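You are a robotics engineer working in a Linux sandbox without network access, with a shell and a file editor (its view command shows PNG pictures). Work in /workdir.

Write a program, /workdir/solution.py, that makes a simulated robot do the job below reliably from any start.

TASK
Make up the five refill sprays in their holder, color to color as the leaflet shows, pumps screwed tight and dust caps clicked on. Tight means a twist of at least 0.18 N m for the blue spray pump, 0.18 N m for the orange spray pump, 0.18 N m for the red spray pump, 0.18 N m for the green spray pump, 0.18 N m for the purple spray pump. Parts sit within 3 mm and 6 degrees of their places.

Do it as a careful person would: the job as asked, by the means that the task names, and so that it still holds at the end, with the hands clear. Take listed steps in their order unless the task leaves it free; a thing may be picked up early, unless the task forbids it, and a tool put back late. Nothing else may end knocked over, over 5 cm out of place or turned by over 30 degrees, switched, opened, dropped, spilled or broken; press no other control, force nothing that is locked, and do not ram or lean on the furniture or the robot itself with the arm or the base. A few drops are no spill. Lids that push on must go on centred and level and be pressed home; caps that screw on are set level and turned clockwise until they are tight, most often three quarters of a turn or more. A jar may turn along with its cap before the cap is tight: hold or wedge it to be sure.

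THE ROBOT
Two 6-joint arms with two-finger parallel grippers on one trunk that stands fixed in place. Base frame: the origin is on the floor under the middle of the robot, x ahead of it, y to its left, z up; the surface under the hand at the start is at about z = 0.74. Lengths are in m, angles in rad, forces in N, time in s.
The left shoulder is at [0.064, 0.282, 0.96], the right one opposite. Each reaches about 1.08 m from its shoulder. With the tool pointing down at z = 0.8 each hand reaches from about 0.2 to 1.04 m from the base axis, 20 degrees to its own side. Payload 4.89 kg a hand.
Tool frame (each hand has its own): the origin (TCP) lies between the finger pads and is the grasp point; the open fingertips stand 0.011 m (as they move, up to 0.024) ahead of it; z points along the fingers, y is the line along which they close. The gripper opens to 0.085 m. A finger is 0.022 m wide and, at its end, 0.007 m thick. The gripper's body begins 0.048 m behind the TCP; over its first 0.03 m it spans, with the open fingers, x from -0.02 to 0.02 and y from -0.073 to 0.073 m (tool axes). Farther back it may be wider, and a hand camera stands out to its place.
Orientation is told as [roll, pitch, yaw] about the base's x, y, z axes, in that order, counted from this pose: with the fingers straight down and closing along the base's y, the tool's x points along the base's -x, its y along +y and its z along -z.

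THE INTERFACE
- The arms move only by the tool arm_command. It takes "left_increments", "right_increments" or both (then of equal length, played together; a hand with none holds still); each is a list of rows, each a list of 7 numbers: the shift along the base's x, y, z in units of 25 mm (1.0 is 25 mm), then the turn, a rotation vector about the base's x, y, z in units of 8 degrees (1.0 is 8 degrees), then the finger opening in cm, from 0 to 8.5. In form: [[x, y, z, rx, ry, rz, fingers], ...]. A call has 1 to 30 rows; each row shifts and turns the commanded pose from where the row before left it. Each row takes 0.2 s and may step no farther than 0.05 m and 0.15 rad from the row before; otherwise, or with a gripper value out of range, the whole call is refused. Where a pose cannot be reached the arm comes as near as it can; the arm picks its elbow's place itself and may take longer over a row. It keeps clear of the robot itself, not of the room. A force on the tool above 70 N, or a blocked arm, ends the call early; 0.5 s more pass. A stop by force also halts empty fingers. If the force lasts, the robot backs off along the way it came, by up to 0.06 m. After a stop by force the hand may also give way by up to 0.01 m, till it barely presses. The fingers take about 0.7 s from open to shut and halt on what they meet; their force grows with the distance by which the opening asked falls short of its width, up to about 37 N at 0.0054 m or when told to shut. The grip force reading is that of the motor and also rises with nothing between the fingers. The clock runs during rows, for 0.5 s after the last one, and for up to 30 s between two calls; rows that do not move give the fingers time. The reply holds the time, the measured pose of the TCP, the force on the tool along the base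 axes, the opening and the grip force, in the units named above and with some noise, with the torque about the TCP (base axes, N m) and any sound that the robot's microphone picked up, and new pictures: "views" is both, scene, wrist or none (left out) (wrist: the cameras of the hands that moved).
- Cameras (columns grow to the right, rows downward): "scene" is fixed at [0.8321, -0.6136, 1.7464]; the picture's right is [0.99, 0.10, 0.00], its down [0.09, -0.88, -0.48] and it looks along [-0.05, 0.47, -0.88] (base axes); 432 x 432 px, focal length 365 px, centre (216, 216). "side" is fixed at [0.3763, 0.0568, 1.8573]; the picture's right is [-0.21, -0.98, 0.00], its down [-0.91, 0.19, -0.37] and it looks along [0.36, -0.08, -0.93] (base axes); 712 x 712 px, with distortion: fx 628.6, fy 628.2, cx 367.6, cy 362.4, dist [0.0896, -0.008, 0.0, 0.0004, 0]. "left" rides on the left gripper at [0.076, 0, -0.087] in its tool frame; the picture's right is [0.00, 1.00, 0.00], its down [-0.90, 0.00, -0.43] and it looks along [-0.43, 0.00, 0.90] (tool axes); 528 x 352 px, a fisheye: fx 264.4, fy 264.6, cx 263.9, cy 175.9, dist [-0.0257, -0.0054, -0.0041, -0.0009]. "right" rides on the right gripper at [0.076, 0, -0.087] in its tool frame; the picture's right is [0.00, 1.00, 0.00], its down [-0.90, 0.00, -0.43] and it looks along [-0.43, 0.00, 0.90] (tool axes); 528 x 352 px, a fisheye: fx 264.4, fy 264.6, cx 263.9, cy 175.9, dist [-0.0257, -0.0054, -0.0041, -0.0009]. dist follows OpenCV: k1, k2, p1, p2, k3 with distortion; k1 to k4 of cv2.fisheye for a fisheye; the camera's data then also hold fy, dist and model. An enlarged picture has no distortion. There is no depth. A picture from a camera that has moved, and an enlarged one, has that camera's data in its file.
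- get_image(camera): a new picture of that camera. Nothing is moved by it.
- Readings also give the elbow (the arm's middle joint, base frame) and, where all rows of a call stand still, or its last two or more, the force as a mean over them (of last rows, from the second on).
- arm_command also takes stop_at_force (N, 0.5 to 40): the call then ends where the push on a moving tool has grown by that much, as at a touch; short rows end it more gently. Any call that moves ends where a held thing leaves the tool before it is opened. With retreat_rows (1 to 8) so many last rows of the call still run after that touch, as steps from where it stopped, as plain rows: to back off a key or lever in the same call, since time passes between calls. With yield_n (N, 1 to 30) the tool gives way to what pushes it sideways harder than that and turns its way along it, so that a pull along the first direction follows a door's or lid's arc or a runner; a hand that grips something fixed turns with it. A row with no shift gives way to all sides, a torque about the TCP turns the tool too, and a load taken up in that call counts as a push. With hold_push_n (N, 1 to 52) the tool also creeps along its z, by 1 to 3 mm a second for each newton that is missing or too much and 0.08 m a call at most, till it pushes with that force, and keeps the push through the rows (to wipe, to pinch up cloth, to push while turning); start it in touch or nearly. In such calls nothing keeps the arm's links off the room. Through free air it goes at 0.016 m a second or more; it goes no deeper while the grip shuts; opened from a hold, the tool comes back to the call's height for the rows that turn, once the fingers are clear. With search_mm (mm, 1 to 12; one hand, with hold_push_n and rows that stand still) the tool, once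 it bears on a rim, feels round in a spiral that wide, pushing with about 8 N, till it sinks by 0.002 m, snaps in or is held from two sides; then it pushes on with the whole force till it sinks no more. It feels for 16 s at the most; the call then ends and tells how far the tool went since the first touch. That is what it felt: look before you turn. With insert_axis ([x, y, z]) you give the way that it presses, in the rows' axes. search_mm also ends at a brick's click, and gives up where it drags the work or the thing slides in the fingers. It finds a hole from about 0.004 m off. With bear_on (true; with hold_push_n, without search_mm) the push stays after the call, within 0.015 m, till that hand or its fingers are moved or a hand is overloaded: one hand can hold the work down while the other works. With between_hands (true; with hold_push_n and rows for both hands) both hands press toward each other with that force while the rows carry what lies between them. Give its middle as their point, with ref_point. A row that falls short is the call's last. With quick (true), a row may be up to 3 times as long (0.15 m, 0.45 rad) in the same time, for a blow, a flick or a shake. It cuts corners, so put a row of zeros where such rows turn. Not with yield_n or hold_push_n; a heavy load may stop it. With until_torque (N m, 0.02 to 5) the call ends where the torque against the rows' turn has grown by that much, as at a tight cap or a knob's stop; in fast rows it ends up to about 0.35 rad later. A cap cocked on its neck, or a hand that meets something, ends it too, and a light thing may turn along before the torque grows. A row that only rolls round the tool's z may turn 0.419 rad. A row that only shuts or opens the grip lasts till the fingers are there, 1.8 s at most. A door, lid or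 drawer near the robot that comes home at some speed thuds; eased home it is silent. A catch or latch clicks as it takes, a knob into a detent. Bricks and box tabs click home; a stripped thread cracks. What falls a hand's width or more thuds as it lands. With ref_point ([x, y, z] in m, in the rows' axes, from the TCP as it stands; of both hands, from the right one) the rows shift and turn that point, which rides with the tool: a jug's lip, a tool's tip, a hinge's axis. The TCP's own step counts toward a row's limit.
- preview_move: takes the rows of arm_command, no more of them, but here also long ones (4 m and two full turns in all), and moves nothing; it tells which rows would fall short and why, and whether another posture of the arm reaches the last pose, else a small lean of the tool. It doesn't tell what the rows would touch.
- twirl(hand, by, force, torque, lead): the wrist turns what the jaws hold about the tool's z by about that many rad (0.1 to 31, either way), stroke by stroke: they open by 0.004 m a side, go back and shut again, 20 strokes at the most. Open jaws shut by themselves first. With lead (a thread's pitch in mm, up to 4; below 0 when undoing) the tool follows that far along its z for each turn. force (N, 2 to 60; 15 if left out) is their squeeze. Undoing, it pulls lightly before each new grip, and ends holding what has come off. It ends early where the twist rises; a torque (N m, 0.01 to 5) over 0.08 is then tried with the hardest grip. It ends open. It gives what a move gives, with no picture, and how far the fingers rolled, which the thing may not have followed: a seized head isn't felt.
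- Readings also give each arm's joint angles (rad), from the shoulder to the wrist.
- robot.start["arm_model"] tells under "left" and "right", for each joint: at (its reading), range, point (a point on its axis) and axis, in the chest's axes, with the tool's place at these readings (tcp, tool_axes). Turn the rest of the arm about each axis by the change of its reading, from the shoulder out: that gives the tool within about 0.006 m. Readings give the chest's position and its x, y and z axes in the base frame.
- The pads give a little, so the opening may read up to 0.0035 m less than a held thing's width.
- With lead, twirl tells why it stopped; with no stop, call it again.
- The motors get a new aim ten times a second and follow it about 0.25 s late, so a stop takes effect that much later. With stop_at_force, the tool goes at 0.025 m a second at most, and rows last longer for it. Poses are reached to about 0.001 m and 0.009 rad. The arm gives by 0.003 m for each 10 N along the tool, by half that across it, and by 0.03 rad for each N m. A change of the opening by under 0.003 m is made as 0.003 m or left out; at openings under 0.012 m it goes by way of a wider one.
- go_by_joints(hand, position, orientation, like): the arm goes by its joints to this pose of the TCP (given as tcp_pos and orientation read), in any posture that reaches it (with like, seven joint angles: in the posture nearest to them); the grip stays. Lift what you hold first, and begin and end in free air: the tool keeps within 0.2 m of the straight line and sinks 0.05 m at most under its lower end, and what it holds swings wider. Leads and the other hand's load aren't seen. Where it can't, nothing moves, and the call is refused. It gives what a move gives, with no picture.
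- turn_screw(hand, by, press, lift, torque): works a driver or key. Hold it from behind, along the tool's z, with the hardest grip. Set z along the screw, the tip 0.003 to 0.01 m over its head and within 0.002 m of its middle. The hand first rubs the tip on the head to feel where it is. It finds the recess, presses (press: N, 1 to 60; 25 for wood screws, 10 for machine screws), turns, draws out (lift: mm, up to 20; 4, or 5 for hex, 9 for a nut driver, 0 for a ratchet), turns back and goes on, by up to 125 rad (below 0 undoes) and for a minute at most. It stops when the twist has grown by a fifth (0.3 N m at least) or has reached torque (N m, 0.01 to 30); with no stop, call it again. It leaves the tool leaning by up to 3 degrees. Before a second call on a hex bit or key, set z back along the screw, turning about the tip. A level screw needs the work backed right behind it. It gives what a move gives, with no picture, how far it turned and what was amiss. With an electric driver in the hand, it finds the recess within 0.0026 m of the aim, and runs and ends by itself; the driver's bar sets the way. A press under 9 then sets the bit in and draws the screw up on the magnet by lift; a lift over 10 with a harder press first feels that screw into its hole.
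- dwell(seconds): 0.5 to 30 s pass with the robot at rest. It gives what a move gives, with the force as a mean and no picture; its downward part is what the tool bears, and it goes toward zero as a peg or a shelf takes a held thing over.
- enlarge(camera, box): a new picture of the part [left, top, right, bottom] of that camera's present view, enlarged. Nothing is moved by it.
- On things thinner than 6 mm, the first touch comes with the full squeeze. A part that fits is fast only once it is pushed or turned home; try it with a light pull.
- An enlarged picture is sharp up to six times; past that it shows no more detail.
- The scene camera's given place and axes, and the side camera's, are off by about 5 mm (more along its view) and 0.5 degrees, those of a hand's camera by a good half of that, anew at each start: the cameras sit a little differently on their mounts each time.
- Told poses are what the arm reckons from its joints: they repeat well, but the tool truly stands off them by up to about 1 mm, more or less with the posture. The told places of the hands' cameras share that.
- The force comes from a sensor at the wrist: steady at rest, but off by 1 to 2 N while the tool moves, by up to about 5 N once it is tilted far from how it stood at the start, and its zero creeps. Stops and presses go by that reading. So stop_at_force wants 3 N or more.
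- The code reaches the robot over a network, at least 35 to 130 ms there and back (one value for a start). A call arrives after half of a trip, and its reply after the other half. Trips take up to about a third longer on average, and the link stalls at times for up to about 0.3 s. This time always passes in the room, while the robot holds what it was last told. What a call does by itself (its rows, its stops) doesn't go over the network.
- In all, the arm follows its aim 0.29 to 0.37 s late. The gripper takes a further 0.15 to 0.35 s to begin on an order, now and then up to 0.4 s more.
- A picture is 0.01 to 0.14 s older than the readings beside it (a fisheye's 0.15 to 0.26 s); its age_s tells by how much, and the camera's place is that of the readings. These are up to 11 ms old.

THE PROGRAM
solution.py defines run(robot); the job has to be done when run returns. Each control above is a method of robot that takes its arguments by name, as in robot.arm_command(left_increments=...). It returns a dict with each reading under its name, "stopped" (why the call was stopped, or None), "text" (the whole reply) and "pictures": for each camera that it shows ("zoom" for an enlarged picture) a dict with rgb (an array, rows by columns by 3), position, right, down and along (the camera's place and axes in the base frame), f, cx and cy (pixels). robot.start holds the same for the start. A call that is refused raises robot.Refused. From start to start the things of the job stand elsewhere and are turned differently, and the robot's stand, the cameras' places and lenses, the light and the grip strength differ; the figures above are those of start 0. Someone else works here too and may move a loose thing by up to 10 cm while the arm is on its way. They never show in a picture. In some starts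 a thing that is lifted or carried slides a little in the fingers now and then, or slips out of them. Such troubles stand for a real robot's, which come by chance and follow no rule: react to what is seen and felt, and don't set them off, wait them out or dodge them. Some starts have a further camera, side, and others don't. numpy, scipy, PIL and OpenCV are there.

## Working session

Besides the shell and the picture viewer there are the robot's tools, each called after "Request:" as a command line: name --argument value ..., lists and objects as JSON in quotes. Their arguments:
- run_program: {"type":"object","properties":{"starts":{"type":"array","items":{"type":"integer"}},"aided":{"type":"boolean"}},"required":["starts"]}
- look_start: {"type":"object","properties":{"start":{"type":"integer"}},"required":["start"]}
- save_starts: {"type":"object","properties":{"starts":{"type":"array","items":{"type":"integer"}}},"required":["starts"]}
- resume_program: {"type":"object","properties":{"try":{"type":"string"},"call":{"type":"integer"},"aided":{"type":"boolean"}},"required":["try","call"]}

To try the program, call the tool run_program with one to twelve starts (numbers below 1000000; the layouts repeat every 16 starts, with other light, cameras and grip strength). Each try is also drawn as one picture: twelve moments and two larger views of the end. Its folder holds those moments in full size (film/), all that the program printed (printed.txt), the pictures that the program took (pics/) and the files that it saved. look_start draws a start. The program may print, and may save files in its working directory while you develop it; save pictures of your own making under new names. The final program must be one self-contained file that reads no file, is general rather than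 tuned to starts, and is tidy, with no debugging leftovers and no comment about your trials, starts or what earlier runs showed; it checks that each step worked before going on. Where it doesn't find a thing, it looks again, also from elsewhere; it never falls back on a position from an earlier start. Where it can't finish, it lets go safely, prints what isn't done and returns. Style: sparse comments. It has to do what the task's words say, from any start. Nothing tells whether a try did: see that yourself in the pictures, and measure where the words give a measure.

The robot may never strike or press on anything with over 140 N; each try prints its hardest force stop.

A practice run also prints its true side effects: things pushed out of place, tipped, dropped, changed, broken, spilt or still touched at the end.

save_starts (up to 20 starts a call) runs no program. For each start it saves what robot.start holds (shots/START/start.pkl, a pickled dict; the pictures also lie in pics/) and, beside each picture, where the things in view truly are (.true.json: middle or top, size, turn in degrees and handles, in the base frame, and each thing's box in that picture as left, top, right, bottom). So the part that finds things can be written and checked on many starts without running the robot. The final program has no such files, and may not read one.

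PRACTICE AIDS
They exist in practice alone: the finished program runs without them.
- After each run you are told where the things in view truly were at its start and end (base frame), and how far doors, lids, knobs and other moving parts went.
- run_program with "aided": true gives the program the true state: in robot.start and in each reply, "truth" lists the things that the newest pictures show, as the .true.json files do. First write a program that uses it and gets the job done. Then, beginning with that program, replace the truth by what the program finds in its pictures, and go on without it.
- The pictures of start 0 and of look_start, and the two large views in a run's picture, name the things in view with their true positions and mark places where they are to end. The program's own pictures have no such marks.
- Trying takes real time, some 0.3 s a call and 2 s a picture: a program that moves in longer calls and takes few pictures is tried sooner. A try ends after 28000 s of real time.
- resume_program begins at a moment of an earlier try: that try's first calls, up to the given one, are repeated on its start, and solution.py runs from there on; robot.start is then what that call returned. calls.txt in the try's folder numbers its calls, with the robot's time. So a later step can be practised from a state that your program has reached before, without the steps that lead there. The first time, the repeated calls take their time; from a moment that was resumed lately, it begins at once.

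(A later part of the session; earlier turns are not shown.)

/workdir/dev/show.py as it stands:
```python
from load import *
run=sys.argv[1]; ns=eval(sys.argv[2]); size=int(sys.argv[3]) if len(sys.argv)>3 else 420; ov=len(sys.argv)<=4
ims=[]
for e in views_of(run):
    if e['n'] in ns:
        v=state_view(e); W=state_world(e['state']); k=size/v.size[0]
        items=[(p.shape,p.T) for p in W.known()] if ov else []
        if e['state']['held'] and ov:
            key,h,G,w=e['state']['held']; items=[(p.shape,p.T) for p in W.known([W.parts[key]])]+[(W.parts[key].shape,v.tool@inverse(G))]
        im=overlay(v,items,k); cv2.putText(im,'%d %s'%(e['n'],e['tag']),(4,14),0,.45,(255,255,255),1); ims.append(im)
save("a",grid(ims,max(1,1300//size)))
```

Request:
run_program --starts '[2,11,14,15,12,10]'

```text
start 2: the program ran to its end; ended at 2077 s after 730 calls; force stops 0; side effects: none; picture: runs/017_start2/film.png
truly, at the start (base frame, m): bottle holder middle [0.801, 0.0, 0.76], turned -92.0 degrees; blue refill bottle middle [0.874, 0.312, 0.793], turned -65.0 degrees; blue refill pod middle [0.744, 0.34, 0.762], turned -90.0 degrees; orange refill bottle middle [0.876, 0.508, 0.789], turned 63.0 degrees; orange refill pod middle [0.704, 0.348, 0.762], turned 14.0 degrees; red refill bottle middle [0.694, -0.053, 0.789], turned 86.0 degrees; red refill pod middle [0.729, 0.512, 0.758], turned -154.0 degrees; green refill bottle middle [0.607, 0.117, 0.789], turned -173.0 degrees; green refill pod middle [0.744, -0.37, 0.762], turned -90.0 degrees; purple refill bottle middle [0.657, -0.161, 0.789], turned 178.0 degrees; purple refill pod middle [0.744, -0.27, 0.762], turned -90.0 degrees; blue spray pump middle [1.049, 0.282, 0.755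], turned 138.0 degrees; blue dust cap middle [0.59, 0.199, 0.754], turned -80.0 degrees; orange spray pump middle [0.684, 0.046, 0.756], turned -69.0 degrees; orange dust cap middle [0.6, 0.464, 0.754], turned 77.0 degrees; red spray pump middle [0.81, 0.34, 0.805], turned -90.0 degrees
truly, at the end (base frame, m): bottle holder middle [0.801, 0.0, 0.76], turned -92.0 degrees; blue refill bottle middle [0.814, 0.135, 0.799], turned -91.0 degrees; blue refill pod middle [0.813, 0.135, 0.838], turned -111.0 degrees; orange refill bottle middle [0.811, 0.067, 0.799], turned -1.0 degrees; orange refill pod middle [0.811, 0.068, 0.838], turned -3.0 degrees; red refill bottle middle [0.808, -0.001, 0.799], turned -2.0 degrees; red refill pod middle [0.808, -0.001, 0.838], turned 169.0 degrees; green refill bottle middle [0.806, -0.069, 0.799], turned -92.0 degrees; green refill pod middle [0.807, -0.069, 0.838], turned -61.0 degrees; purple refill bottle middle [0.804, -0.137, 0.799], turned 89.0 degrees; purple refill pod middle [0.804, -0.137, 0.838], turned -78.0 degrees; blue spray pump middle [0.814, 0.135, 0.829], turned -77.0 degrees; blue dust cap middle [0.814, 0.135, 0.874], turned 13.0 degrees; orange spray pump middle [0.811, 0.067, 0.829], turned 167.0 degrees; orange dust cap middle [0.811, 0.067, 0.874], turned 36.0 degrees; red spray pump middle [0.808, -0.001, 0.829], turned -139.0 degrees
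practice drop of the blue bottle
practice drop of the red bottle
practice drop of the purple bottle
practice drop of the blue pump
practice drop of the blue cap
All five sprays are made up.

start 11: the program ran to its end; ended at 2919 s after 1101 calls; force stops 0; side effects: none; picture: runs/017_start11/film.png
truly, at the start (base frame, m): bottle holder middle [0.8, 0.019, 0.76], turned -88.0 degrees; blue refill bottle middle [0.647, 0.499, 0.789], turned -71.0 degrees; blue refill pod middle [0.744, 0.34, 0.762], turned -90.0 degrees; orange refill bottle middle [0.895, 0.376, 0.793], turned -49.0 degrees; orange refill pod middle [0.677, 0.124, 0.758], turned 170.0 degrees; red refill bottle middle [0.516, -0.107, 0.789], turned -107.0 degrees; red refill pod middle [0.508, 0.116, 0.758], turned -52.0 degrees; green refill bottle middle [1.03, 0.392, 0.789], turned -65.0 degrees; green refill pod middle [0.757, -0.338, 0.762], turned -96.0 degrees; purple refill bottle middle [0.695, 0.059, 0.789], turned 3.0 degrees; purple refill pod middle [0.744, -0.27, 0.762], turned -90.0 degrees; blue spray pump middle [0.92, 0.308, 0.759], turned 166.0 degrees; blue dust cap middle [0.901, 0.187, 0.754], turned 54.0 degrees; orange spray pump middle [0.812, 0.484, 0.756], turned 120.0 degrees; orange dust cap middle [0.862, 0.49, 0.754], turned -150.0 degrees; red spray pump middle [0.764, 0.285, 0.759], turned 11.0 degrees
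truly, at the end (base frame, m): bottle holder middle [0.8, 0.019, 0.76], turned -88.0 degrees; blue refill bottle middle [0.803, 0.155, 0.799], turned -88.0 degrees; blue refill pod middle [0.803, 0.155, 0.838], turned -119.0 degrees; orange refill bottle middle [0.806, 0.086, 0.799], turned 3.0 degrees; orange refill pod middle [0.806, 0.086, 0.838], turned 123.0 degrees; red refill bottle middle [0.808, 0.019, 0.799], turned -177.0 degrees; red refill pod middle [0.808, 0.019, 0.838], turned -69.0 degrees; green refill bottle middle [0.811, -0.049, 0.799], turned -177.0 degrees; green refill pod middle [0.811, -0.049, 0.838], turned -70.0 degrees; purple refill bottle middle [0.813, -0.117, 0.799], turned 93.0 degrees; purple refill pod middle [0.813, -0.117, 0.838], turned -82.0 degrees; blue spray pump middle [0.921, 0.311, 0.759], turned 80.0 degrees; blue dust cap middle [0.901, 0.187, 0.754], turned 54.0 degrees; orange spray pump middle [0.806, 0.086, 0.829], turned 165.0 degrees; orange dust cap middle [0.806, 0.086, 0.874], turned -177.0 degrees; red spray pump middle [0.808, 0.019, 0.829], turned 154.0 degrees
practice drop of the orange bottle
practice drop of the purple bottle
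practice drop of the blue pod
the blue pod is not where it was
the blue pod is not where it was
practice drop of the orange pod
practice drop of the red pod
the blue pod was not found
the blue pod was not found
the blue pod was not found
the blue pod was not found
the blue pod was not found
the blue pod was not found
Not done: blue pod, blue pump, blue cap

start 14: the program ran to its end; ended at 3052 s after 1165 calls; force stops 0; side effects: none; picture: runs/017_start14/film.png
truly, at the start (base frame, m): bottle holder middle [0.779, -0.033, 0.76], turned -87.0 degrees; blue refill bottle middle [0.615, 0.072, 0.789], turned -74.0 degrees; blue refill pod middle [0.751, 0.321, 0.762], turned -96.0 degrees; orange refill bottle middle [0.786, 0.465, 0.789], turned 102.0 degrees; orange refill pod middle [0.897, 0.037, 0.758], turned -85.0 degrees; red refill bottle middle [0.886, -0.328, 0.793], turned -71.0 degrees; red refill pod middle [0.694, 0.298, 0.762], turned 111.0 degrees; green refill bottle middle [0.491, 0.341, 0.789], turned 155.0 degrees; green refill pod middle [0.744, -0.42, 0.762], turned -90.0 degrees; purple refill bottle middle [0.586, -0.127, 0.789], turned -46.0 degrees; purple refill pod middle [0.777, -0.363, 0.762], turned -25.0 degrees; blue spray pump middle [0.898, 0.392, 0.76], turned -75.0 degrees; blue dust cap middle [0.883, 0.244, 0.758], turned 108.0 degrees; orange spray pump middle [0.949, 0.25, 0.755], turned -39.0 degrees; orange dust cap middle [0.965, 0.362, 0.754], turned -141.0 degrees; red spray pump middle [0.759, 0.362, 0.76], turned -58.0 degrees
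truly, at the end (base frame, m): bottle holder middle [0.779, -0.033, 0.76], turned -87.0 degrees; blue refill bottle middle [0.779, 0.103, 0.799], turned -86.0 degrees; blue refill pod middle [0.779, 0.104, 0.838], turned -115.0 degrees; orange refill bottle middle [0.783, 0.035, 0.799], turned 3.0 degrees; orange refill pod middle [0.783, 0.034, 0.838], turned -81.0 degrees; red refill bottle middle [0.786, -0.033, 0.799], turned 4.0 degrees; red refill pod middle [0.786, -0.034, 0.838], turned 163.0 degrees; green refill bottle middle [0.791, -0.101, 0.799], turned -87.0 degrees; green refill pod middle [0.791, -0.102, 0.838], turned -47.0 degrees; purple refill bottle middle [0.795, -0.169, 0.799], turned 4.0 degrees; purple refill pod middle [0.796, -0.169, 0.838], turned -7.0 degrees; blue spray pump middle [0.779, 0.103, 0.829], turned -87.0 degrees; blue dust cap middle [0.779, 0.103, 0.874], turned 94.0 degrees; orange spray pump middle [0.783, 0.035, 0.829], turned -36.0 degrees; orange dust cap middle [0.783, 0.035, 0.874], turned -165.0 degrees; red spray pump middle [0.786, -0.033, 0.829], turned -65.0 degrees
practice drop of the orange bottle
practice drop of the green pod
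the green pod is not where it was
the green pod was not found
the green pod was not found
the green pod was not found
the green pod was not found
the green pod was not found
the green pod was not found
the green pod was not found
Not done: green pod, green pump, green cap

start 15: the program ran to its end; ended at 2402 s after 884 calls; force stops 0; side effects: none; picture: runs/017_start15/film.png
truly, at the start (base frame, m): bottle holder middle [0.832, 0.047, 0.76], turned -93.0 degrees; blue refill bottle middle [0.953, 0.161, 0.789], turned -38.0 degrees; blue refill pod middle [0.794, 0.39, 0.762], turned -90.0 degrees; orange refill bottle middle [1.07, 0.551, 0.789], turned -35.0 degrees; orange refill pod middle [0.657, 0.147, 0.758], turned 68.0 degrees; red refill bottle middle [0.94, -0.32, 0.793], turned -90.0 degrees; red refill pod middle [0.726, 0.32, 0.762], turned -52.0 degrees; green refill bottle middle [1.076, 0.436, 0.789], turned 34.0 degrees; green refill pod middle [0.791, -0.283, 0.762], turned 99.0 degrees; purple refill bottle middle [1.019, -0.406, 0.789], turned 58.0 degrees; purple refill pod middle [0.794, -0.22, 0.762], turned -90.0 degrees; blue spray pump middle [0.634, 0.208, 0.756], turned 26.0 degrees; blue dust cap middle [0.708, 0.124, 0.754], turned 87.0 degrees; orange spray pump middle [0.707, 0.034, 0.756], turned -102.0 degrees; orange dust cap middle [0.744, 0.197, 0.754], turned -77.0 degrees; red spray pump middle [0.86, 0.39, 0.805], turned -90.0 degrees
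truly, at the end (base frame, m): bottle holder middle [0.832, 0.047, 0.76], turned -93.0 degrees; blue refill bottle middle [0.846, 0.182, 0.799], turned 0.0 degrees; blue refill pod middle [0.846, 0.182, 0.838], turned -107.0 degrees; orange refill bottle middle [0.843, 0.114, 0.799], turned -2.0 degrees; orange refill pod middle [0.843, 0.114, 0.838], turned 67.0 degrees; red refill bottle middle [0.84, 0.046, 0.799], turned -1.0 degrees; red refill pod middle [0.839, 0.046, 0.838], turned 61.0 degrees; green refill bottle middle [0.838, -0.021, 0.799], turned -93.0 degrees; green refill pod middle [0.837, -0.021, 0.838], turned 116.0 degrees; purple refill bottle middle [0.834, -0.09, 0.799], turned -1.0 degrees; purple refill pod middle [0.834, -0.09, 0.838], turned -87.0 degrees; blue spray pump middle [0.846, 0.182, 0.829], turned 160.0 degrees; blue dust cap middle [0.846, 0.182, 0.874], turned 87.0 degrees; orange spray pump middle [0.843, 0.114, 0.829], turned 164.0 degrees; orange dust cap middle [0.843, 0.114, 0.874], turned -79.0 degrees; red spray pump middle [0.84, 0.046, 0.829], turned -140.0 degrees
practice drop of the blue pod
practice drop of the red pod
practice drop of the red cap
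practice drop of the green cap
the green cap did not click on
the green cap did not click on
practice drop of the purple cap
the green cap did not click on
the green cap did not click on
the green cap did not click on
the green cap did not click on
All five sprays are made up.

start 12: the program ran to its end; ended at 2459 s after 935 calls; force stops 0; side effects: none; picture: runs/017_start12/film.png
truly, at the start (base frame, m): bottle holder middle [0.795, 0.052, 0.76], turned 153.0 degrees; blue refill bottle middle [0.94, 0.318, 0.793], turned -90.0 degrees; blue refill pod middle [0.794, 0.39, 0.762], turned -90.0 degrees; orange refill bottle middle [0.88, 0.576, 0.789], turned -91.0 degrees; orange refill pod middle [0.754, 0.342, 0.762], turned -33.0 degrees; red refill bottle middle [0.704, -0.113, 0.789], turned 61.0 degrees; red refill pod middle [0.772, 0.232, 0.758], turned 45.0 degrees; green refill bottle middle [1.061, 0.333, 0.789], turned 136.0 degrees; green refill pod middle [0.811, -0.285, 0.762], turned -164.0 degrees; purple refill bottle middle [0.946, -0.24, 0.793], turned -176.0 degrees; purple refill pod middle [0.794, -0.22, 0.762], turned -90.0 degrees; blue spray pump middle [0.974, 0.537, 0.755], turned 91.0 degrees; blue dust cap middle [0.652, 0.473, 0.754], turned -120.0 degrees; orange spray pump middle [0.897, 0.236, 0.755], turned -112.0 degrees; orange dust cap middle [0.714, 0.237, 0.754], turned -92.0 degrees; red spray pump middle [0.88, 0.381, 0.759], turned 10.0 degrees
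truly, at the end (base frame, m): bottle holder middle [0.795, 0.052, 0.76], turned 153.0 degrees; blue refill bottle middle [0.913, -0.017, 0.799], turned -117.0 degrees; blue refill pod middle [0.913, -0.017, 0.838], turned -119.0 degrees; orange refill bottle middle [0.852, 0.014, 0.799], turned -115.0 degrees; orange refill pod middle [0.853, 0.014, 0.838], turned -56.0 degrees; red refill bottle middle [0.791, 0.045, 0.799], turned 62.0 degrees; red refill pod middle [0.792, 0.045, 0.838], turned 27.0 degrees; green refill bottle middle [0.731, 0.075, 0.799], turned 155.0 degrees; green refill pod middle [0.73, 0.075, 0.838], turned -133.0 degrees; purple refill bottle middle [0.67, 0.106, 0.799], turned 154.0 degrees; purple refill pod middle [0.67, 0.106, 0.838], turned -68.0 degrees; blue spray pump middle [0.913, -0.017, 0.829], turned -155.0 degrees; blue dust cap middle [0.913, -0.017, 0.874], turned -162.0 degrees; orange spray pump middle [0.852, 0.014, 0.829], turned 82.0 degrees; orange dust cap middle [0.852, 0.014, 0.874], turned 165.0 degrees; red spray pump middle [0.791, 0.045, 0.829], turned 61.0 degrees
practice drop of the blue bottle
practice drop of the red bottle
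practice drop of the orange pod
practice drop of the green pump
practice drop of the red cap
the red cap is not where it was
All five sprays are made up.

start 10: the program ran to its end; ended at 2279 s after 848 calls; force stops 0; side effects: none; picture: runs/017_start10/film.png
truly, at the start (base frame, m): bottle holder middle [0.797, -0.02, 0.76], turned 60.0 degrees; blue refill bottle middle [0.881, 0.544, 0.789], turned 140.0 degrees; blue refill pod middle [0.827, 0.382, 0.762], turned 166.0 degrees; orange refill bottle middle [0.801, 0.195, 0.789], turned -162.0 degrees; orange refill pod middle [0.905, 0.319, 0.762], turned -70.0 degrees; red refill bottle middle [0.889, -0.503, 0.789], turned -104.0 degrees; red refill pod middle [0.767, 0.489, 0.758], turned 84.0 degrees; green refill bottle middle [1.126, 0.333, 0.789], turned 177.0 degrees; green refill pod middle [0.794, -0.37, 0.762], turned -90.0 degrees; purple refill bottle middle [1.028, -0.358, 0.789], turned 103.0 degrees; purple refill pod middle [0.794, -0.27, 0.762], turned -90.0 degrees; blue spray pump middle [0.948, 0.415, 0.76], turned -163.0 degrees; blue dust cap middle [0.958, 0.121, 0.754], turned -24.0 degrees; orange spray pump middle [0.57, 0.272, 0.755], turned 157.0 degrees; orange dust cap middle [1.011, 0.312, 0.754], turned 29.0 degrees; red spray pump middle [0.86, 0.34, 0.805], turned -90.0 degrees
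truly, at the end (base frame, m): bottle holder middle [0.797, -0.02, 0.76], turned 59.0 degrees; blue refill bottle middle [0.721, -0.133, 0.799], turned 151.0 degrees; blue refill pod middle [0.722, -0.133, 0.838], turned -166.0 degrees; orange refill bottle middle [0.756, -0.075, 0.799], turned -121.0 degrees; orange refill pod middle [0.756, -0.074, 0.838], turned 118.0 degrees; red refill bottle middle [0.79, -0.016, 0.799], turned 61.0 degrees; red refill pod middle [0.79, -0.016, 0.838], turned 43.0 degrees; green refill bottle middle [0.825, 0.042, 0.799], turned 60.0 degrees; green refill pod middle [0.824, 0.042, 0.838], turned -20.0 degrees; purple refill bottle middle [0.859, 0.101, 0.799], turned 151.0 degrees; purple refill pod middle [0.859, 0.101, 0.838], turned 71.0 degrees; blue spray pump middle [0.721, -0.133, 0.829], turned 142.0 degrees; blue dust cap middle [0.721, -0.133, 0.874], turned -53.0 degrees; orange spray pump middle [0.756, -0.075, 0.829], turned 28.0 degrees; orange dust cap middle [0.756, -0.075, 0.874], turned -1.0 degrees; red spray pump middle [0.79, -0.016, 0.829], turned -117.0 degrees
practice drop of the green bottle
practice drop of the red bottle
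practice drop of the green pod
practice drop of the orange pod
practice drop of the blue pod
the part has slipped out of the right hand
All five sprays are made up.
```

```bash
cd /workdir; for s in 2 11 14 15 12 10; do echo == $s; grep -E "PRACTICE DROP" -A12 runs/017_start$s/dbg.txt | grep -E "PRACTICE|part |LOST|grip" | cut -c1-130 | awk '/PRACTICE/{c=0} c++<3'; done; grep -A60 "DROP blue pod" runs/017_start11/dbg.txt | cut -c1-200 | head -50
```

```text
== 2
[52 116s] PRACTICE DROP blue bottle [0.814 0.135 0.878]
[74 188s]    part orange bottle [0.876 0.507 0.788] axis [0. 0. 1.] 0.798
[74 188s]    LOST red bottle
[112 264s] PRACTICE DROP red bottle [ 0.81  -0.001  0.904]
[133 324s]    part green bottle [0.608 0.117 0.788] axis [-0. -0.  1.] 0.813
[133 324s] grip green bottle left aside False slant 0.252 width 0.042 1
[165 390s] PRACTICE DROP purple bottle [ 0.805 -0.137  0.854]
[186 449s]    part blue pod [0.744 0.34  0.763] axis [0.   0.01 1.  ] 0.884
[186 449s] grip blue pod left aside False slant 0.016 width 0.023 1
[332 733s] PRACTICE DROP blue pump [0.588 0.024 0.944]
[342 751s]    part blue pump [0.522 0.091 0.756] axis [-0.46 -0.89  0.  ] 0.867
[348 765s]    part blue pump [0.523 0.091 0.755] axis [-0.46 -0.89 -0.  ] 0.886
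[586 1790s] PRACTICE DROP blue cap [0.591 0.199 0.863]
[596 1806s]    part blue cap [0.582 0.17  0.754] axis [-0.29 -0.96  0.02] 0.802
[602 1819s]    part blue cap [0.582 0.17  0.754] axis [-0.27 -0.96 -0.  ] 0.921
== 11
[75 162s] PRACTICE DROP orange bottle [0.806 0.087 0.88 ]
[96 226s]    part red bottle [ 0.516 -0.107  0.788] axis [ 0.01 -0.    1.  ] 0.899
[96 226s] grip red bottle right aside False slant 0.303 width 0.042 1
[155 355s] PRACTICE DROP purple bottle [0.723 0.018 0.928]
[165 375s]    part purple bottle [0.723 0.013 0.789] axis [-0.    0.01  1.  ] 0.793
[171 389s]    part purple bottle [0.723 0.013 0.789] axis [-0.01  0.    1.  ] 0.826
[211 481s] PRACTICE DROP blue pod [0.803 0.156 0.892]
[223 510s]    part blue pod [0.715 0.005 0.8  ] axis [-0.98 -0.07 -0.19] 0.676
[230 533s]    LOST blue pod
[256 602s] PRACTICE DROP orange pod [0.679 0.124 0.891]
[266 618s]    LOST blue pod
[266 618s]    part orange pod [0.665 0.151 0.75 ] axis [-0.4   0.91  0.12] 0.789
[303 694s] PRACTICE DROP red pod [0.726 0.046 0.892]
[313 713s]    LOST blue pod
[313 713s]    part red pod [0.628 0.057 0.75 ] axis [-0.69  0.72  0.12] 0.788
== 14
[75 153s] PRACTICE DROP orange bottle [0.785 0.265 0.929]
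[85 175s]    part orange bottle [0.685 0.283 0.774] axis [ 0.01 -0.95 -0.32] 0.757
[85 175s]    LOST red pod
[316 659s] PRACTICE DROP green pod [ 0.791 -0.101  0.892]
[328 690s]    part green pod [0.614 0.222 0.751] axis [-0.85 -0.52 -0.03] 0.498
[336 715s]    LOST green pod
== 15
[219 463s] PRACTICE DROP blue pod [0.795 0.391 0.867]
[229 478s]    part blue pod [0.794 0.39  0.762] axis [0.02 0.01 1.  ] 0.836
[235 492s]    part blue pod [0.794 0.39  0.763] axis [0.02 0.01 1.  ] 0.899
[289 588s] PRACTICE DROP red pod [0.76  0.238 0.891]
[299 606s]    part red pod [0.774 0.217 0.749] axis [ 0.36 -0.93  0.1 ] 0.709
[305 624s]    part red pod [0.774 0.217 0.75 ] axis [ 0.35 -0.93  0.1 ] 0.829
[685 1926s] PRACTICE DROP red cap [ 0.746 -0.051  0.921]
[696 1949s]    part red cap [ 0.7   -0.102  0.755] axis [ 0. -0. -1.] 0.772
[702 1962s]    part red cap [ 0.7   -0.101  0.754] axis [ 0.    0.01 -1.  ] 0.857
[754 2079s] PRACTICE DROP green cap [ 0.836 -0.02   0.92 ]
[799 2200s] PRACTICE DROP purple cap [0.712 0.296 0.92 ]
[809 2216s]    part purple cap [0.818 0.239 0.755] axis [-0.01  0.    1.  ] 0.894
[815 2231s]    part purple cap [0.817 0.239 0.754] axis [ 0. -0.  1.] 0.869
== 12
[53 116s] PRACTICE DROP blue bottle [0.934 0.234 0.902]
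[63 137s]    part blue bottle [0.955 0.24  0.762] axis [0.44 0.9  0.  ] 0.822
[69 151s]    part blue bottle [0.956 0.24  0.763] axis [0.44 0.9  0.01] 0.858
[159 349s] PRACTICE DROP red bottle [0.791 0.044 0.854]
[180 413s]    part green bottle [1.062 0.333 0.789] axis [-0.  0.  1.] 0.805
[180 413s] grip green bottle left aside False slant 44.837 width 0.042 1
[260 579s] PRACTICE DROP orange pod [0.851 0.015 0.892]
[282 625s]    part red pod [0.772 0.232 0.759] axis [0.01 0.   1.  ] 0.897
[282 625s] grip red pod left aside False slant 0.747 width 0.023 1
[629 1622s] PRACTICE DROP green pump [ 0.86  -0.221  0.935]
[639 1640s]    part green pump [ 0.86  -0.221  0.805] axis [-0.  0.  1.] 0.877
[645 1650s]    part green pump [ 0.86  -0.221  0.805] axis [-0.  0.  1.] 0.885
[780 2117s] PRACTICE DROP red cap [ 0.867 -0.045  0.921]
[791 2141s]    part red cap [ 0.759 -0.183  0.758] axis [0.68 0.74 0.01] 0.829
[797 2153s]    part red cap [ 0.759 -0.183  0.757] axis [0.67 0.74 0.01] 0.914
== 10
[79 170s] PRACTICE DROP green bottle [0.827 0.124 0.929]
[89 190s]    part green bottle [0.665 0.105 0.762] axis [-1.   -0.    0.01] 0.823
[95 204s]    part green bottle [0.665 0.104 0.761] axis [-1. -0. -0.] 0.847
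[129 281s] PRACTICE DROP red bottle [ 0.766 -0.016  0.862]
[141 308s]    part red bottle [ 0.559 -0.023  0.789] axis [0.   0.01 1.  ] 0.855
[147 321s]    part red bottle [ 0.559 -0.023  0.788] axis [0. 0. 1.] 0.868
[257 535s] PRACTICE DROP green pod [ 0.807 -0.192  0.891]
[267 550s]    part green pod [ 0.788 -0.161  0.75 ] axis [-0.83 -0.54  0.14] 0.683
[273 566s]    part green pod [ 0.788 -0.161  0.75 ] axis [-0.83 -0.54  0.16] 0.809
[349 746s] PRACTICE DROP orange pod [0.835 0.135 0.891]
[359 767s]    part orange pod [0.814 0.149 0.751] axis [-0.69  0.71  0.1 ] 0.808
[365 780s]    part orange pod [0.813 0.149 0.751] axis [-0.68  0.72  0.13] 0.877
[398 849s] PRACTICE DROP blue pod [0.774 0.123 0.892]
[408 868s]    part blue pod [0.753 0.126 0.75 ] axis [-0.99  0.06  0.14] 0.788
[414 882s]    part blue pod [0.753 0.125 0.751] axis [-0.99  0.06  0.13] 0.863
[211 481s] PRACTICE DROP blue pod [0.803 0.156 0.892]
[212 483s] PRINT practice drop of the blue pod
[215 489s] ===== blue pod 1
[223 510s]    part blue pod [0.715 0.005 0.8  ] axis [-0.98 -0.07 -0.19] 0.676
[230 533s]    LOST blue pod
[230 533s] PRINT the blue pod is not where it was
[230 533s] ===== blue pod 2
[238 555s]    part blue pod [0.947 0.403 0.749] axis [-0.49  0.87 -0.02] 0.570
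[244 575s]    LOST blue pod
[244 575s] PRINT the blue pod is not where it was
[244 575s] ===== orange pod 0
[248 583s]    LOST blue pod
[248 583s]    part orange pod [0.677 0.124 0.758] axis [-0.01 -0.    1.  ] 0.896
[248 583s] grip orange pod left aside False slant 0.383 width 0.023 1
[251 592s] follow orange pod [ 0.271 -0.03   0.091] 0.905 0.995
[253 596s] follow orange pod [0.012 0.082 0.38 ] 0.896 1.989
[256 602s] PRACTICE DROP orange pod [0.679 0.124 0.891]
[257 603s]   reply l [0.6786, 0.1243, 0.9262] F [-0.3, -1.0, -0.3] w 0.035 {'heard': 'thud'}
[257 603s] PRINT practice drop of the orange pod
[260 610s] ===== orange pod 1
[266 618s]    LOST blue pod
[266 618s]    part orange pod [0.665 0.151 0.75 ] axis [-0.4   0.91  0.12] 0.789
[272 633s]    LOST blue pod
[272 633s]    part orange pod [0.665 0.151 0.751] axis [-0.4   0.91  0.12] 0.859
[272 633s] grip orange pod left aside False slant 45.514 width 0.023 1
[275 639s] follow orange pod [ 0.033 -0.008 -0.073] 0.862 0.995
[277 642s] follow orange pod [-0.304  0.464 -0.1  ] 0.870 1.991
[281 653s] inhand orange pod loose [ 1.08  0.46 -0.13] -1.8deg final [ 1.08  0.46 -0.13] -1.8deg slid 1.67 0.859
[282 653s] holder [-0.646 -0.249  0.069] [ 0. -0.  0.] 0.907 True
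[282 653s] bottle [-0.06   0.192 -0.   ] 1.000
[284 655s] inhand orange pod loose [0.09 0.34 0.07] -0.8deg final [0.23 0.35 0.17] -0.1deg slid 0.60 0.852
[284 655s] bottle [-0.022 -0.026  0.   ] 0.943
[288 664s] down orange pod short by [-0.309 -0.2    0.635]
[291 668s] check orange pod [-0.143 -0.113 -0.296] 0.050 0.837 0.974
[291 668s] ===== red pod 0
[295 675s]    LOST blue pod
[295 675s]    part red pod [0.508 0.116 0.758] axis [0.01 0.01 1.  ] 0.892
[295 675s] grip red pod left aside False slant 0.177 width 0.023 1
[298 683s] follow red pod [0.417 0.008 0.026] 0.894 0.995
[300 687s] follow red pod [ 0.179 -0.08   0.337] 0.890 1.990
[303 694s] PRACTICE DROP red pod [0.726 0.046 0.892]
[304 696s]   reply l [0.7266, 0.0457, 0.9266] F [-1.1, -0.9, -0.3] w 0.035 {'heard': 'thud'}
[304 696s] PRINT practice drop of the red pod
[307 702s] ===== red pod 1
[313 713s]    LOST blue pod
[313 713s]    part red pod [0.628 0.057 0.75 ] axis [-0.69  0.72  0.12] 0.788
[319 727s]    LOST blue pod
[319 727s]    part red pod [0.628 0.057 0.75 ] axis [-0.69  0.71  0.12] 0.862
[319 727s] grip red pod left aside False slant 45.589 width 0.023 1
[322 734s] follow red pod [-0.082 -0.192  0.17 ] 0.856 0.995
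```

```bash
cd /workdir; grep -A110 "DROP green cap" runs/017_start15/dbg.txt | grep -v "purple" | cut -c1-200 | head -75; grep -n "'stop_at_force': 22" runs/017_start15/moves.txt | cut -c1-330
```

```text
[754 2079s] PRACTICE DROP green cap [ 0.836 -0.02   0.92 ]
[755 2081s] PRINT practice drop of the green cap
[758 2087s] ===== green cap 1
[770 2131s] felt green cap 1.539
[771 2133s]   reply r [0.8365, -0.0205, 0.9658] F [-0.1, 0.5, 0.2] w 0.000 {'heard': 'snap'}
[776 2149s] felt green cap 1.539
[779 2153s] check green cap [ 0.131 -0.517  1.085] 0.260 0.898 0.936
[779 2153s] PRINT the green cap did not click on
[779 2153s] ===== green cap 2
[783 2166s] felt green cap 1.439
[786 2170s] check green cap [ 0.364 -0.373  1.145] 0.389 0.913 0.929
[786 2170s] PRINT the green cap did not click on
[800 2202s]   reply l [0.7078, 0.2961, 0.9426] F [-0.4, 0.9, -0.3] w 0.040 {'heard': 'thud'}
[825 2254s] holder [-1.291 -0.388 -0.214] [-0.    -0.     0.005] 0.921 True
[825 2254s] bottle [ 0.389 -0.443  0.001] 0.518
[827 2256s] bottle [ 0.535 -0.524 -0.003] 0.866
[832 2268s]   reply l [0.8355, -0.0862, 0.896] F [-0.5, 0.8, 1.0] w 0.026 {'stopped': 'stopped in row 13 (left hand): touch', 'heard': 'snap'}
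[835 2272s] ===== green cap 3
[840 2292s] felt green cap 1.751
[843 2297s] check green cap [1.4 0.2 1.7] 0.444 0.911 0.914
[848 2306s] holder [ 0.931 -0.132  0.492] [ 0.     0.    -0.007] 0.881 True
[848 2306s] bottle [ 0.649  0.01  -0.014] 0.847
[848 2306s] check green cap [0.073 0.43  0.643] 0.689 0.757 0.963
[848 2306s] PRINT the green cap did not click on
[848 2306s] ===== green cap 4
[853 2325s] felt green cap 1.274
[856 2329s] check green cap [0.409 0.336 1.029] 0.524 0.886 0.928
[856 2329s] PRINT the green cap did not click on
[856 2329s] ===== green cap 5
[860 2343s] felt green cap 1.374
[863 2347s] check green cap [0.269 0.571 1.009] 0.478 0.903 0.932
[863 2347s] PRINT the green cap did not click on
[863 2347s] ===== green cap 6
[867 2360s] felt green cap 1.274
[870 2365s] check green cap [0.472 0.47  1.009] 0.468 0.902 0.924
[870 2365s] PRINT the green cap did not click on
[870 2365s] ===== green cap 7
[874 2378s] felt green cap 0.774
[878 2383s] check green cap [0.352 0.57  1.081] 0.467 0.907 0.931
[883 2397s] holder [ 0.65   0.16  -0.902] [ 0.    -0.     0.006] 0.877 True
[883 2397s] bottle [-0.289  0.352  0.005] 0.752
[883 2397s] check blue cap [-0.128  0.429 -0.146] 0.324 0.788 0.969
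[883 2397s] check orange cap [0.068 0.541 0.538] 0.036 0.736 0.960
[883 2397s] check red cap [0.081 0.433 0.147] 0.062 0.760 0.960
[883 2397s] check green cap [-0.201  0.519  1.27 ] 0.436 0.764 0.962
[884 2402s] PRINT All five sprays are made up.
536:776 2148.6 r [0.8379, -0.0204, 0.9128] [0.0, -0.005, 0.327] F [-0.7, 0.2, 2.9] M [-0.09, 0.01, 0.0] w 0.0 q6 -0.005 {'stop_at_force': 22, 'call': 'arm_command'} {'stopped': "stopped in row 25 (right hand): the force on the tool changed by as much as was asked; the commanded pose now lies on the row's line, as far along as th
542:783 2165.6 r [0.8373, -0.0209, 0.9127] [0.005, 0.0, 0.326] F [-0.5, 0.0, 2.9] M [-0.04, 0.0, -0.01] w 0.0 q6 -0.007 {'stop_at_force': 22, 'call': 'arm_command'} {'stopped': "stopped in row 24 (right hand): the force on the tool changed by as much as was asked; the commanded pose now lies on the row's line, as far along as th
582:840 2292.4 r [0.8366, -0.0205, 0.9128] [0.003, -0.007, 0.317] F [-0.3, 0.0, 2.9] M [-0.04, 0.11, 0.01] w 0.0 q6 0.002 {'stop_at_force': 22, 'call': 'arm_command'} {'stopped': "stopped in row 25 (right hand): the force on the tool changed by as much as was asked; the commanded pose now lies on the row's line, as far along as 
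592:853 2325.1 r [0.8361, -0.0208, 0.9128] [0.002, -0.002, 0.324] F [-0.4, -0.1, 2.9] M [-0.05, 0.05, 0.01] w 0.0 q6 -0.003 {'stop_at_force': 22, 'call': 'arm_command'} {'stopped': "stopped in row 24 (right hand): the force on the tool changed by as much as was asked; the commanded pose now lies on the row's line, as far along a
598:860 2342.9 r [0.8371, -0.0213, 0.9129] [-0.002, -0.005, 0.319] F [-0.4, 0.1, 3.0] M [-0.06, 0.07, 0.01] w 0.0 q6 0.002 {'stop_at_force': 22, 'call': 'arm_command'} {'stopped': "stopped in row 26 (right hand): the force on the tool changed by as much as was asked; the commanded pose now lies on the row's line, as far along as
604:867 2360.3 r [0.8369, -0.0212, 0.9128] [0.002, -0.003, 0.32] F [-0.1, 0.0, 3.0] M [-0.04, 0.07, 0.01] w 0.0 q6 0.002 {'stop_at_force': 22, 'call': 'arm_command'} {'stopped': "stopped in row 25 (right hand): the force on the tool changed by as much as was asked; the commanded pose now lies on the row's line, as far along as t
610:874 2377.5 r [0.8369, -0.0209, 0.9123] [0.0, -0.007, 0.326] F [-2.8, -0.5, 22.3] M [-0.12, 0.16, 0.0] w 0.0 q6 -0.005 {'stop_at_force': 22, 'call': 'arm_command'} {}
```

```bash
cd /workdir; export OMP_NUM_THREADS=1 OPENBLAS_NUM_THREADS=1; grep -E "check .*(pump|cap)" runs/017_start15/dbg.txt | cut -c1-100 | head -12; grep -h -E "check .* cap" runs/017_start{2,10,12}/dbg.txt | awk '{print $4,$6,$7,$8,$9}' | tr '\n' ';' | cut -c1-1500; python dev/show.py 017_start15 "[778,845,847,880,882]" 430 x
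```

```text
[421 888s] check blue pump [-0.031  0.384  0.274] 0.560 0.853 0.945
[436 1016s] check blue pump [-0.634 -0.052 -0.055] 0.109 0.896 0.972
[460 1063s] check orange pump [-0.003  0.22   0.347] 0.241 0.782 0.938
[475 1189s] check orange pump [-0.442 -0.296  0.106] 0.145 0.865 0.973
[496 1230s] check red pump [-0.322 -0.366  0.52 ] 0.131 0.880 0.968
[511 1354s] check red pump [ 0.202 -0.342  0.52 ] 0.105 0.840 0.976
[562 1496s] check green pump [0.111 0.311 0.191] 0.229 0.270 0.865
[566 1502s] check green pump [0.809 0.078 0.338] 0.162 0.671 0.967
[584 1636s] check green pump [-0.439 -0.281  0.324] 0.203 0.868 0.980
[609 1686s] check purple pump [-0.455 -1.201 -0.073] 0.267 0.875 0.968
[624 1809s] check purple pump [ 0.595 -1.015 -0.199] 0.318 0.834 0.980
[649 1858s] check blue cap [-0.636 -0.057  0.047] 0.440 0.933 0.935
blue [ 0.173 -0.178 0.261];orange [ 0.188 -0.039 0.428];red [0.098 0.192 0.158] 0.426;green [ 0.213 -0.382 0.598];purple [0.002 1.011 0.222] 0.315;blue [-0.275 -0.164 -0.678] 0.151;orange [ 0.422 0.598 -0.519];red [-0.192 0.331 -0.386] 0.437;green [0.415 0.113 0.17 ];purple [-0.287 0.114 0.546] 0.464;purple [ 0.356 -0.271 0.4;green [ 0.372 -0.055 0.54;red [ 0.156 -0.03 0.078];orange [ 0.471 -0.274 0.179];blue [ 0.231 -0.229 -0.18;blue [ 0.026 -0.329 0.11;orange [ 0.547 -0.919 0.008];red [ 0.176 -0.518 -0.254];green [ 0.612 -0.403 -0.382];purple [ 1.103 -0.458 -0.585];blue [ 0.07 -0.367 0.445];orange [ 0.154 -0.358 0.326];red [-0.556 -0.074 0.494] 0.314;green [ 0.205 -0.04 0.36;purple [-0.146 -0.205 0.248] 0.222;blue [0. 0. 0.] 0.195;blue [0. 0. 0.] 0.195;blue [ 0.316 0.159 -0.062];orange [ 0.189 -0.275 0.203];red [ 0.026 0.288 -0.064];green [0.095 0.269 0.243] 0.314;purple [ 0.383 -0.176 0.091];Traceback (most recent call last):
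  File "/workdir/dev/show.py", line 11, in <module>
    save("a",grid(ims,max(1,1300//size)))
             ~~~~^^^^^^^^^^^^^^^^^^^^^^^
  File "/workdir/dev/u.py", line 15, in grid
    h=max(i.shape[0] for i in ims); w=max(i.shape[1] for i in ims)
ValueError: max() iterable argument is empty
```

View /workdir/v/a.png

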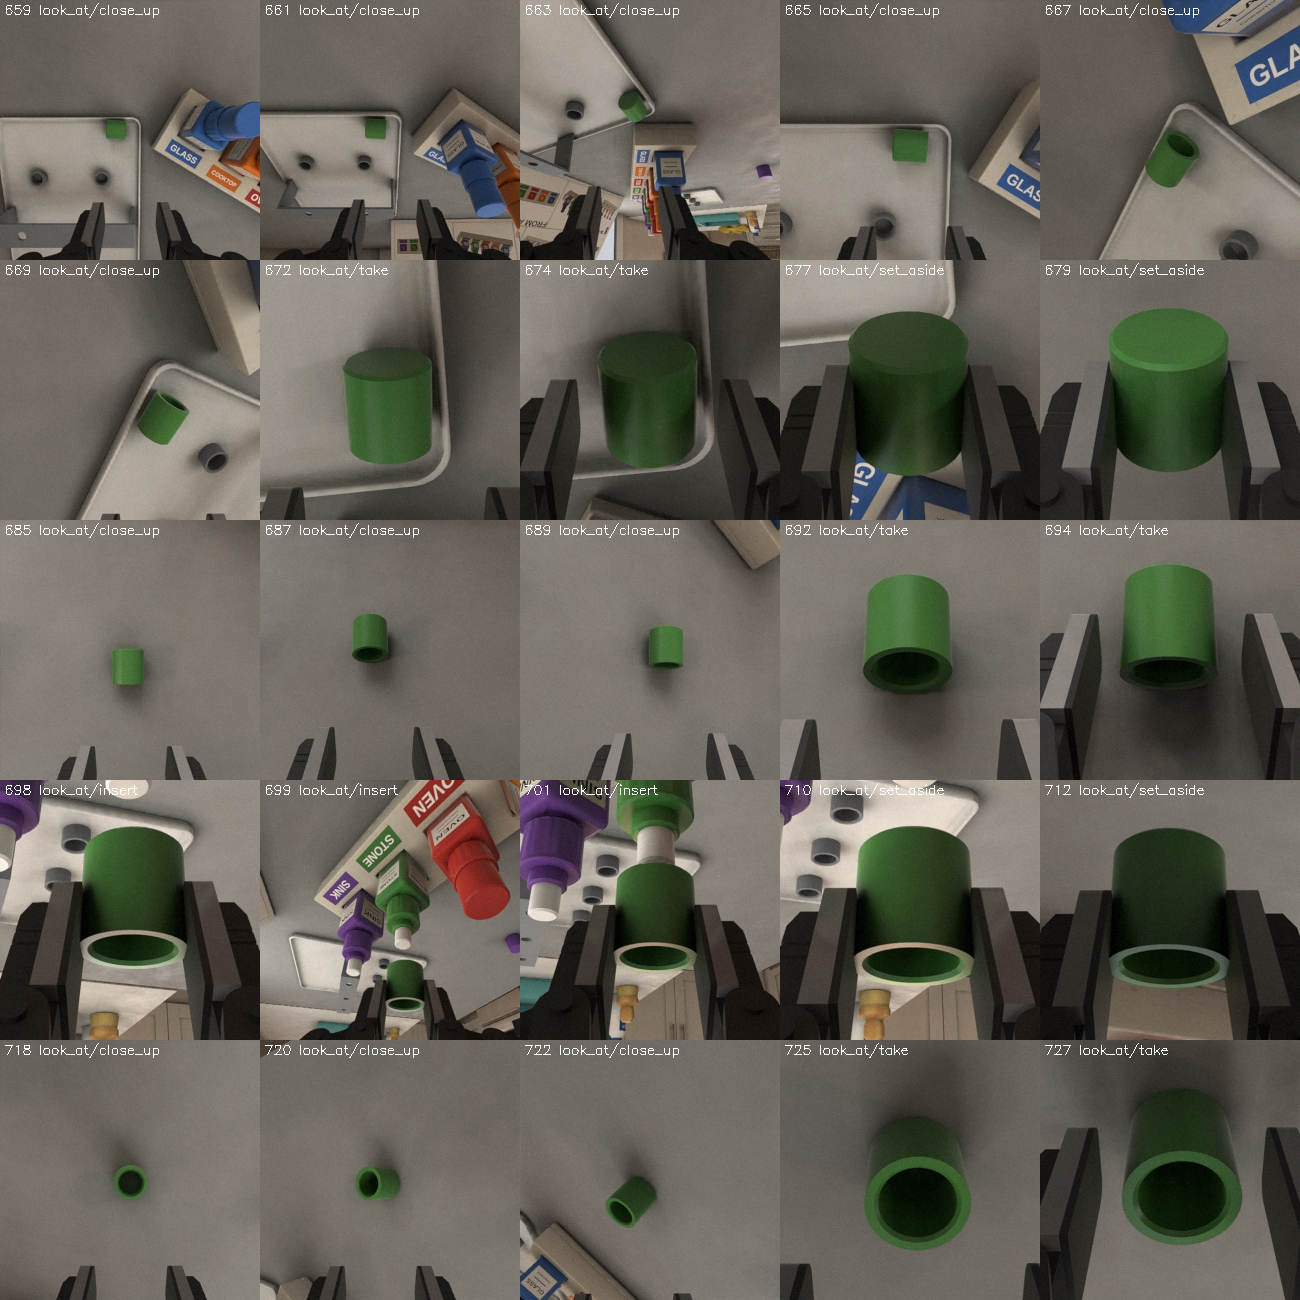

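```bash
cd /workdir; export OMP_NUM_THREADS=1 OPENBLAS_NUM_THREADS=1; python dev/show.py 017_start15 "[779,846,848,881,883,762]" 430 x; sed -n '528,531p' runs/017_start15/moves.txt | cut -c1-260
```

```text
768 2123.7 r [0.8364, -0.0216, 0.9661] [0.0, 0.001, 0.318] F [-0.5, 0.9, 0.3] M [-0.15, -0.07, 0.0] w 0.0 q6 0.002 {'call': 'arm_command'} {}
769 2127.4 r [0.8364, -0.0215, 0.9231] [0.0, 0.001, 0.318] F [-0.3, 0.2, 0.7] M [-0.04, -0.05, 0.01] w 0.0 q6 0.002 {'stop_at_force': 3, 'call': 'arm_command'} {}
770 2130.7 r [0.8363, -0.0216, 0.9128] [0.0, 0.001, 0.318] F [0.2, 0.4, 1.8] M [-0.07, 0.0, 0.01] w 0.0 q6 0.002 {'stop_at_force': 3, 'call': 'arm_command'} {'stopped': "stopped in row 14 (right hand): the force on the tool changed by as much as was asked; the
771 2133.2 r [0.8365, -0.0205, 0.9658] [0.0, 0.001, 0.318] F [-0.1, 0.5, 0.2] M [-0.08, -0.02, -0.01] w 0.0 q6 0.003 {'call': 'arm_command'} {'heard': 'snap'}
```

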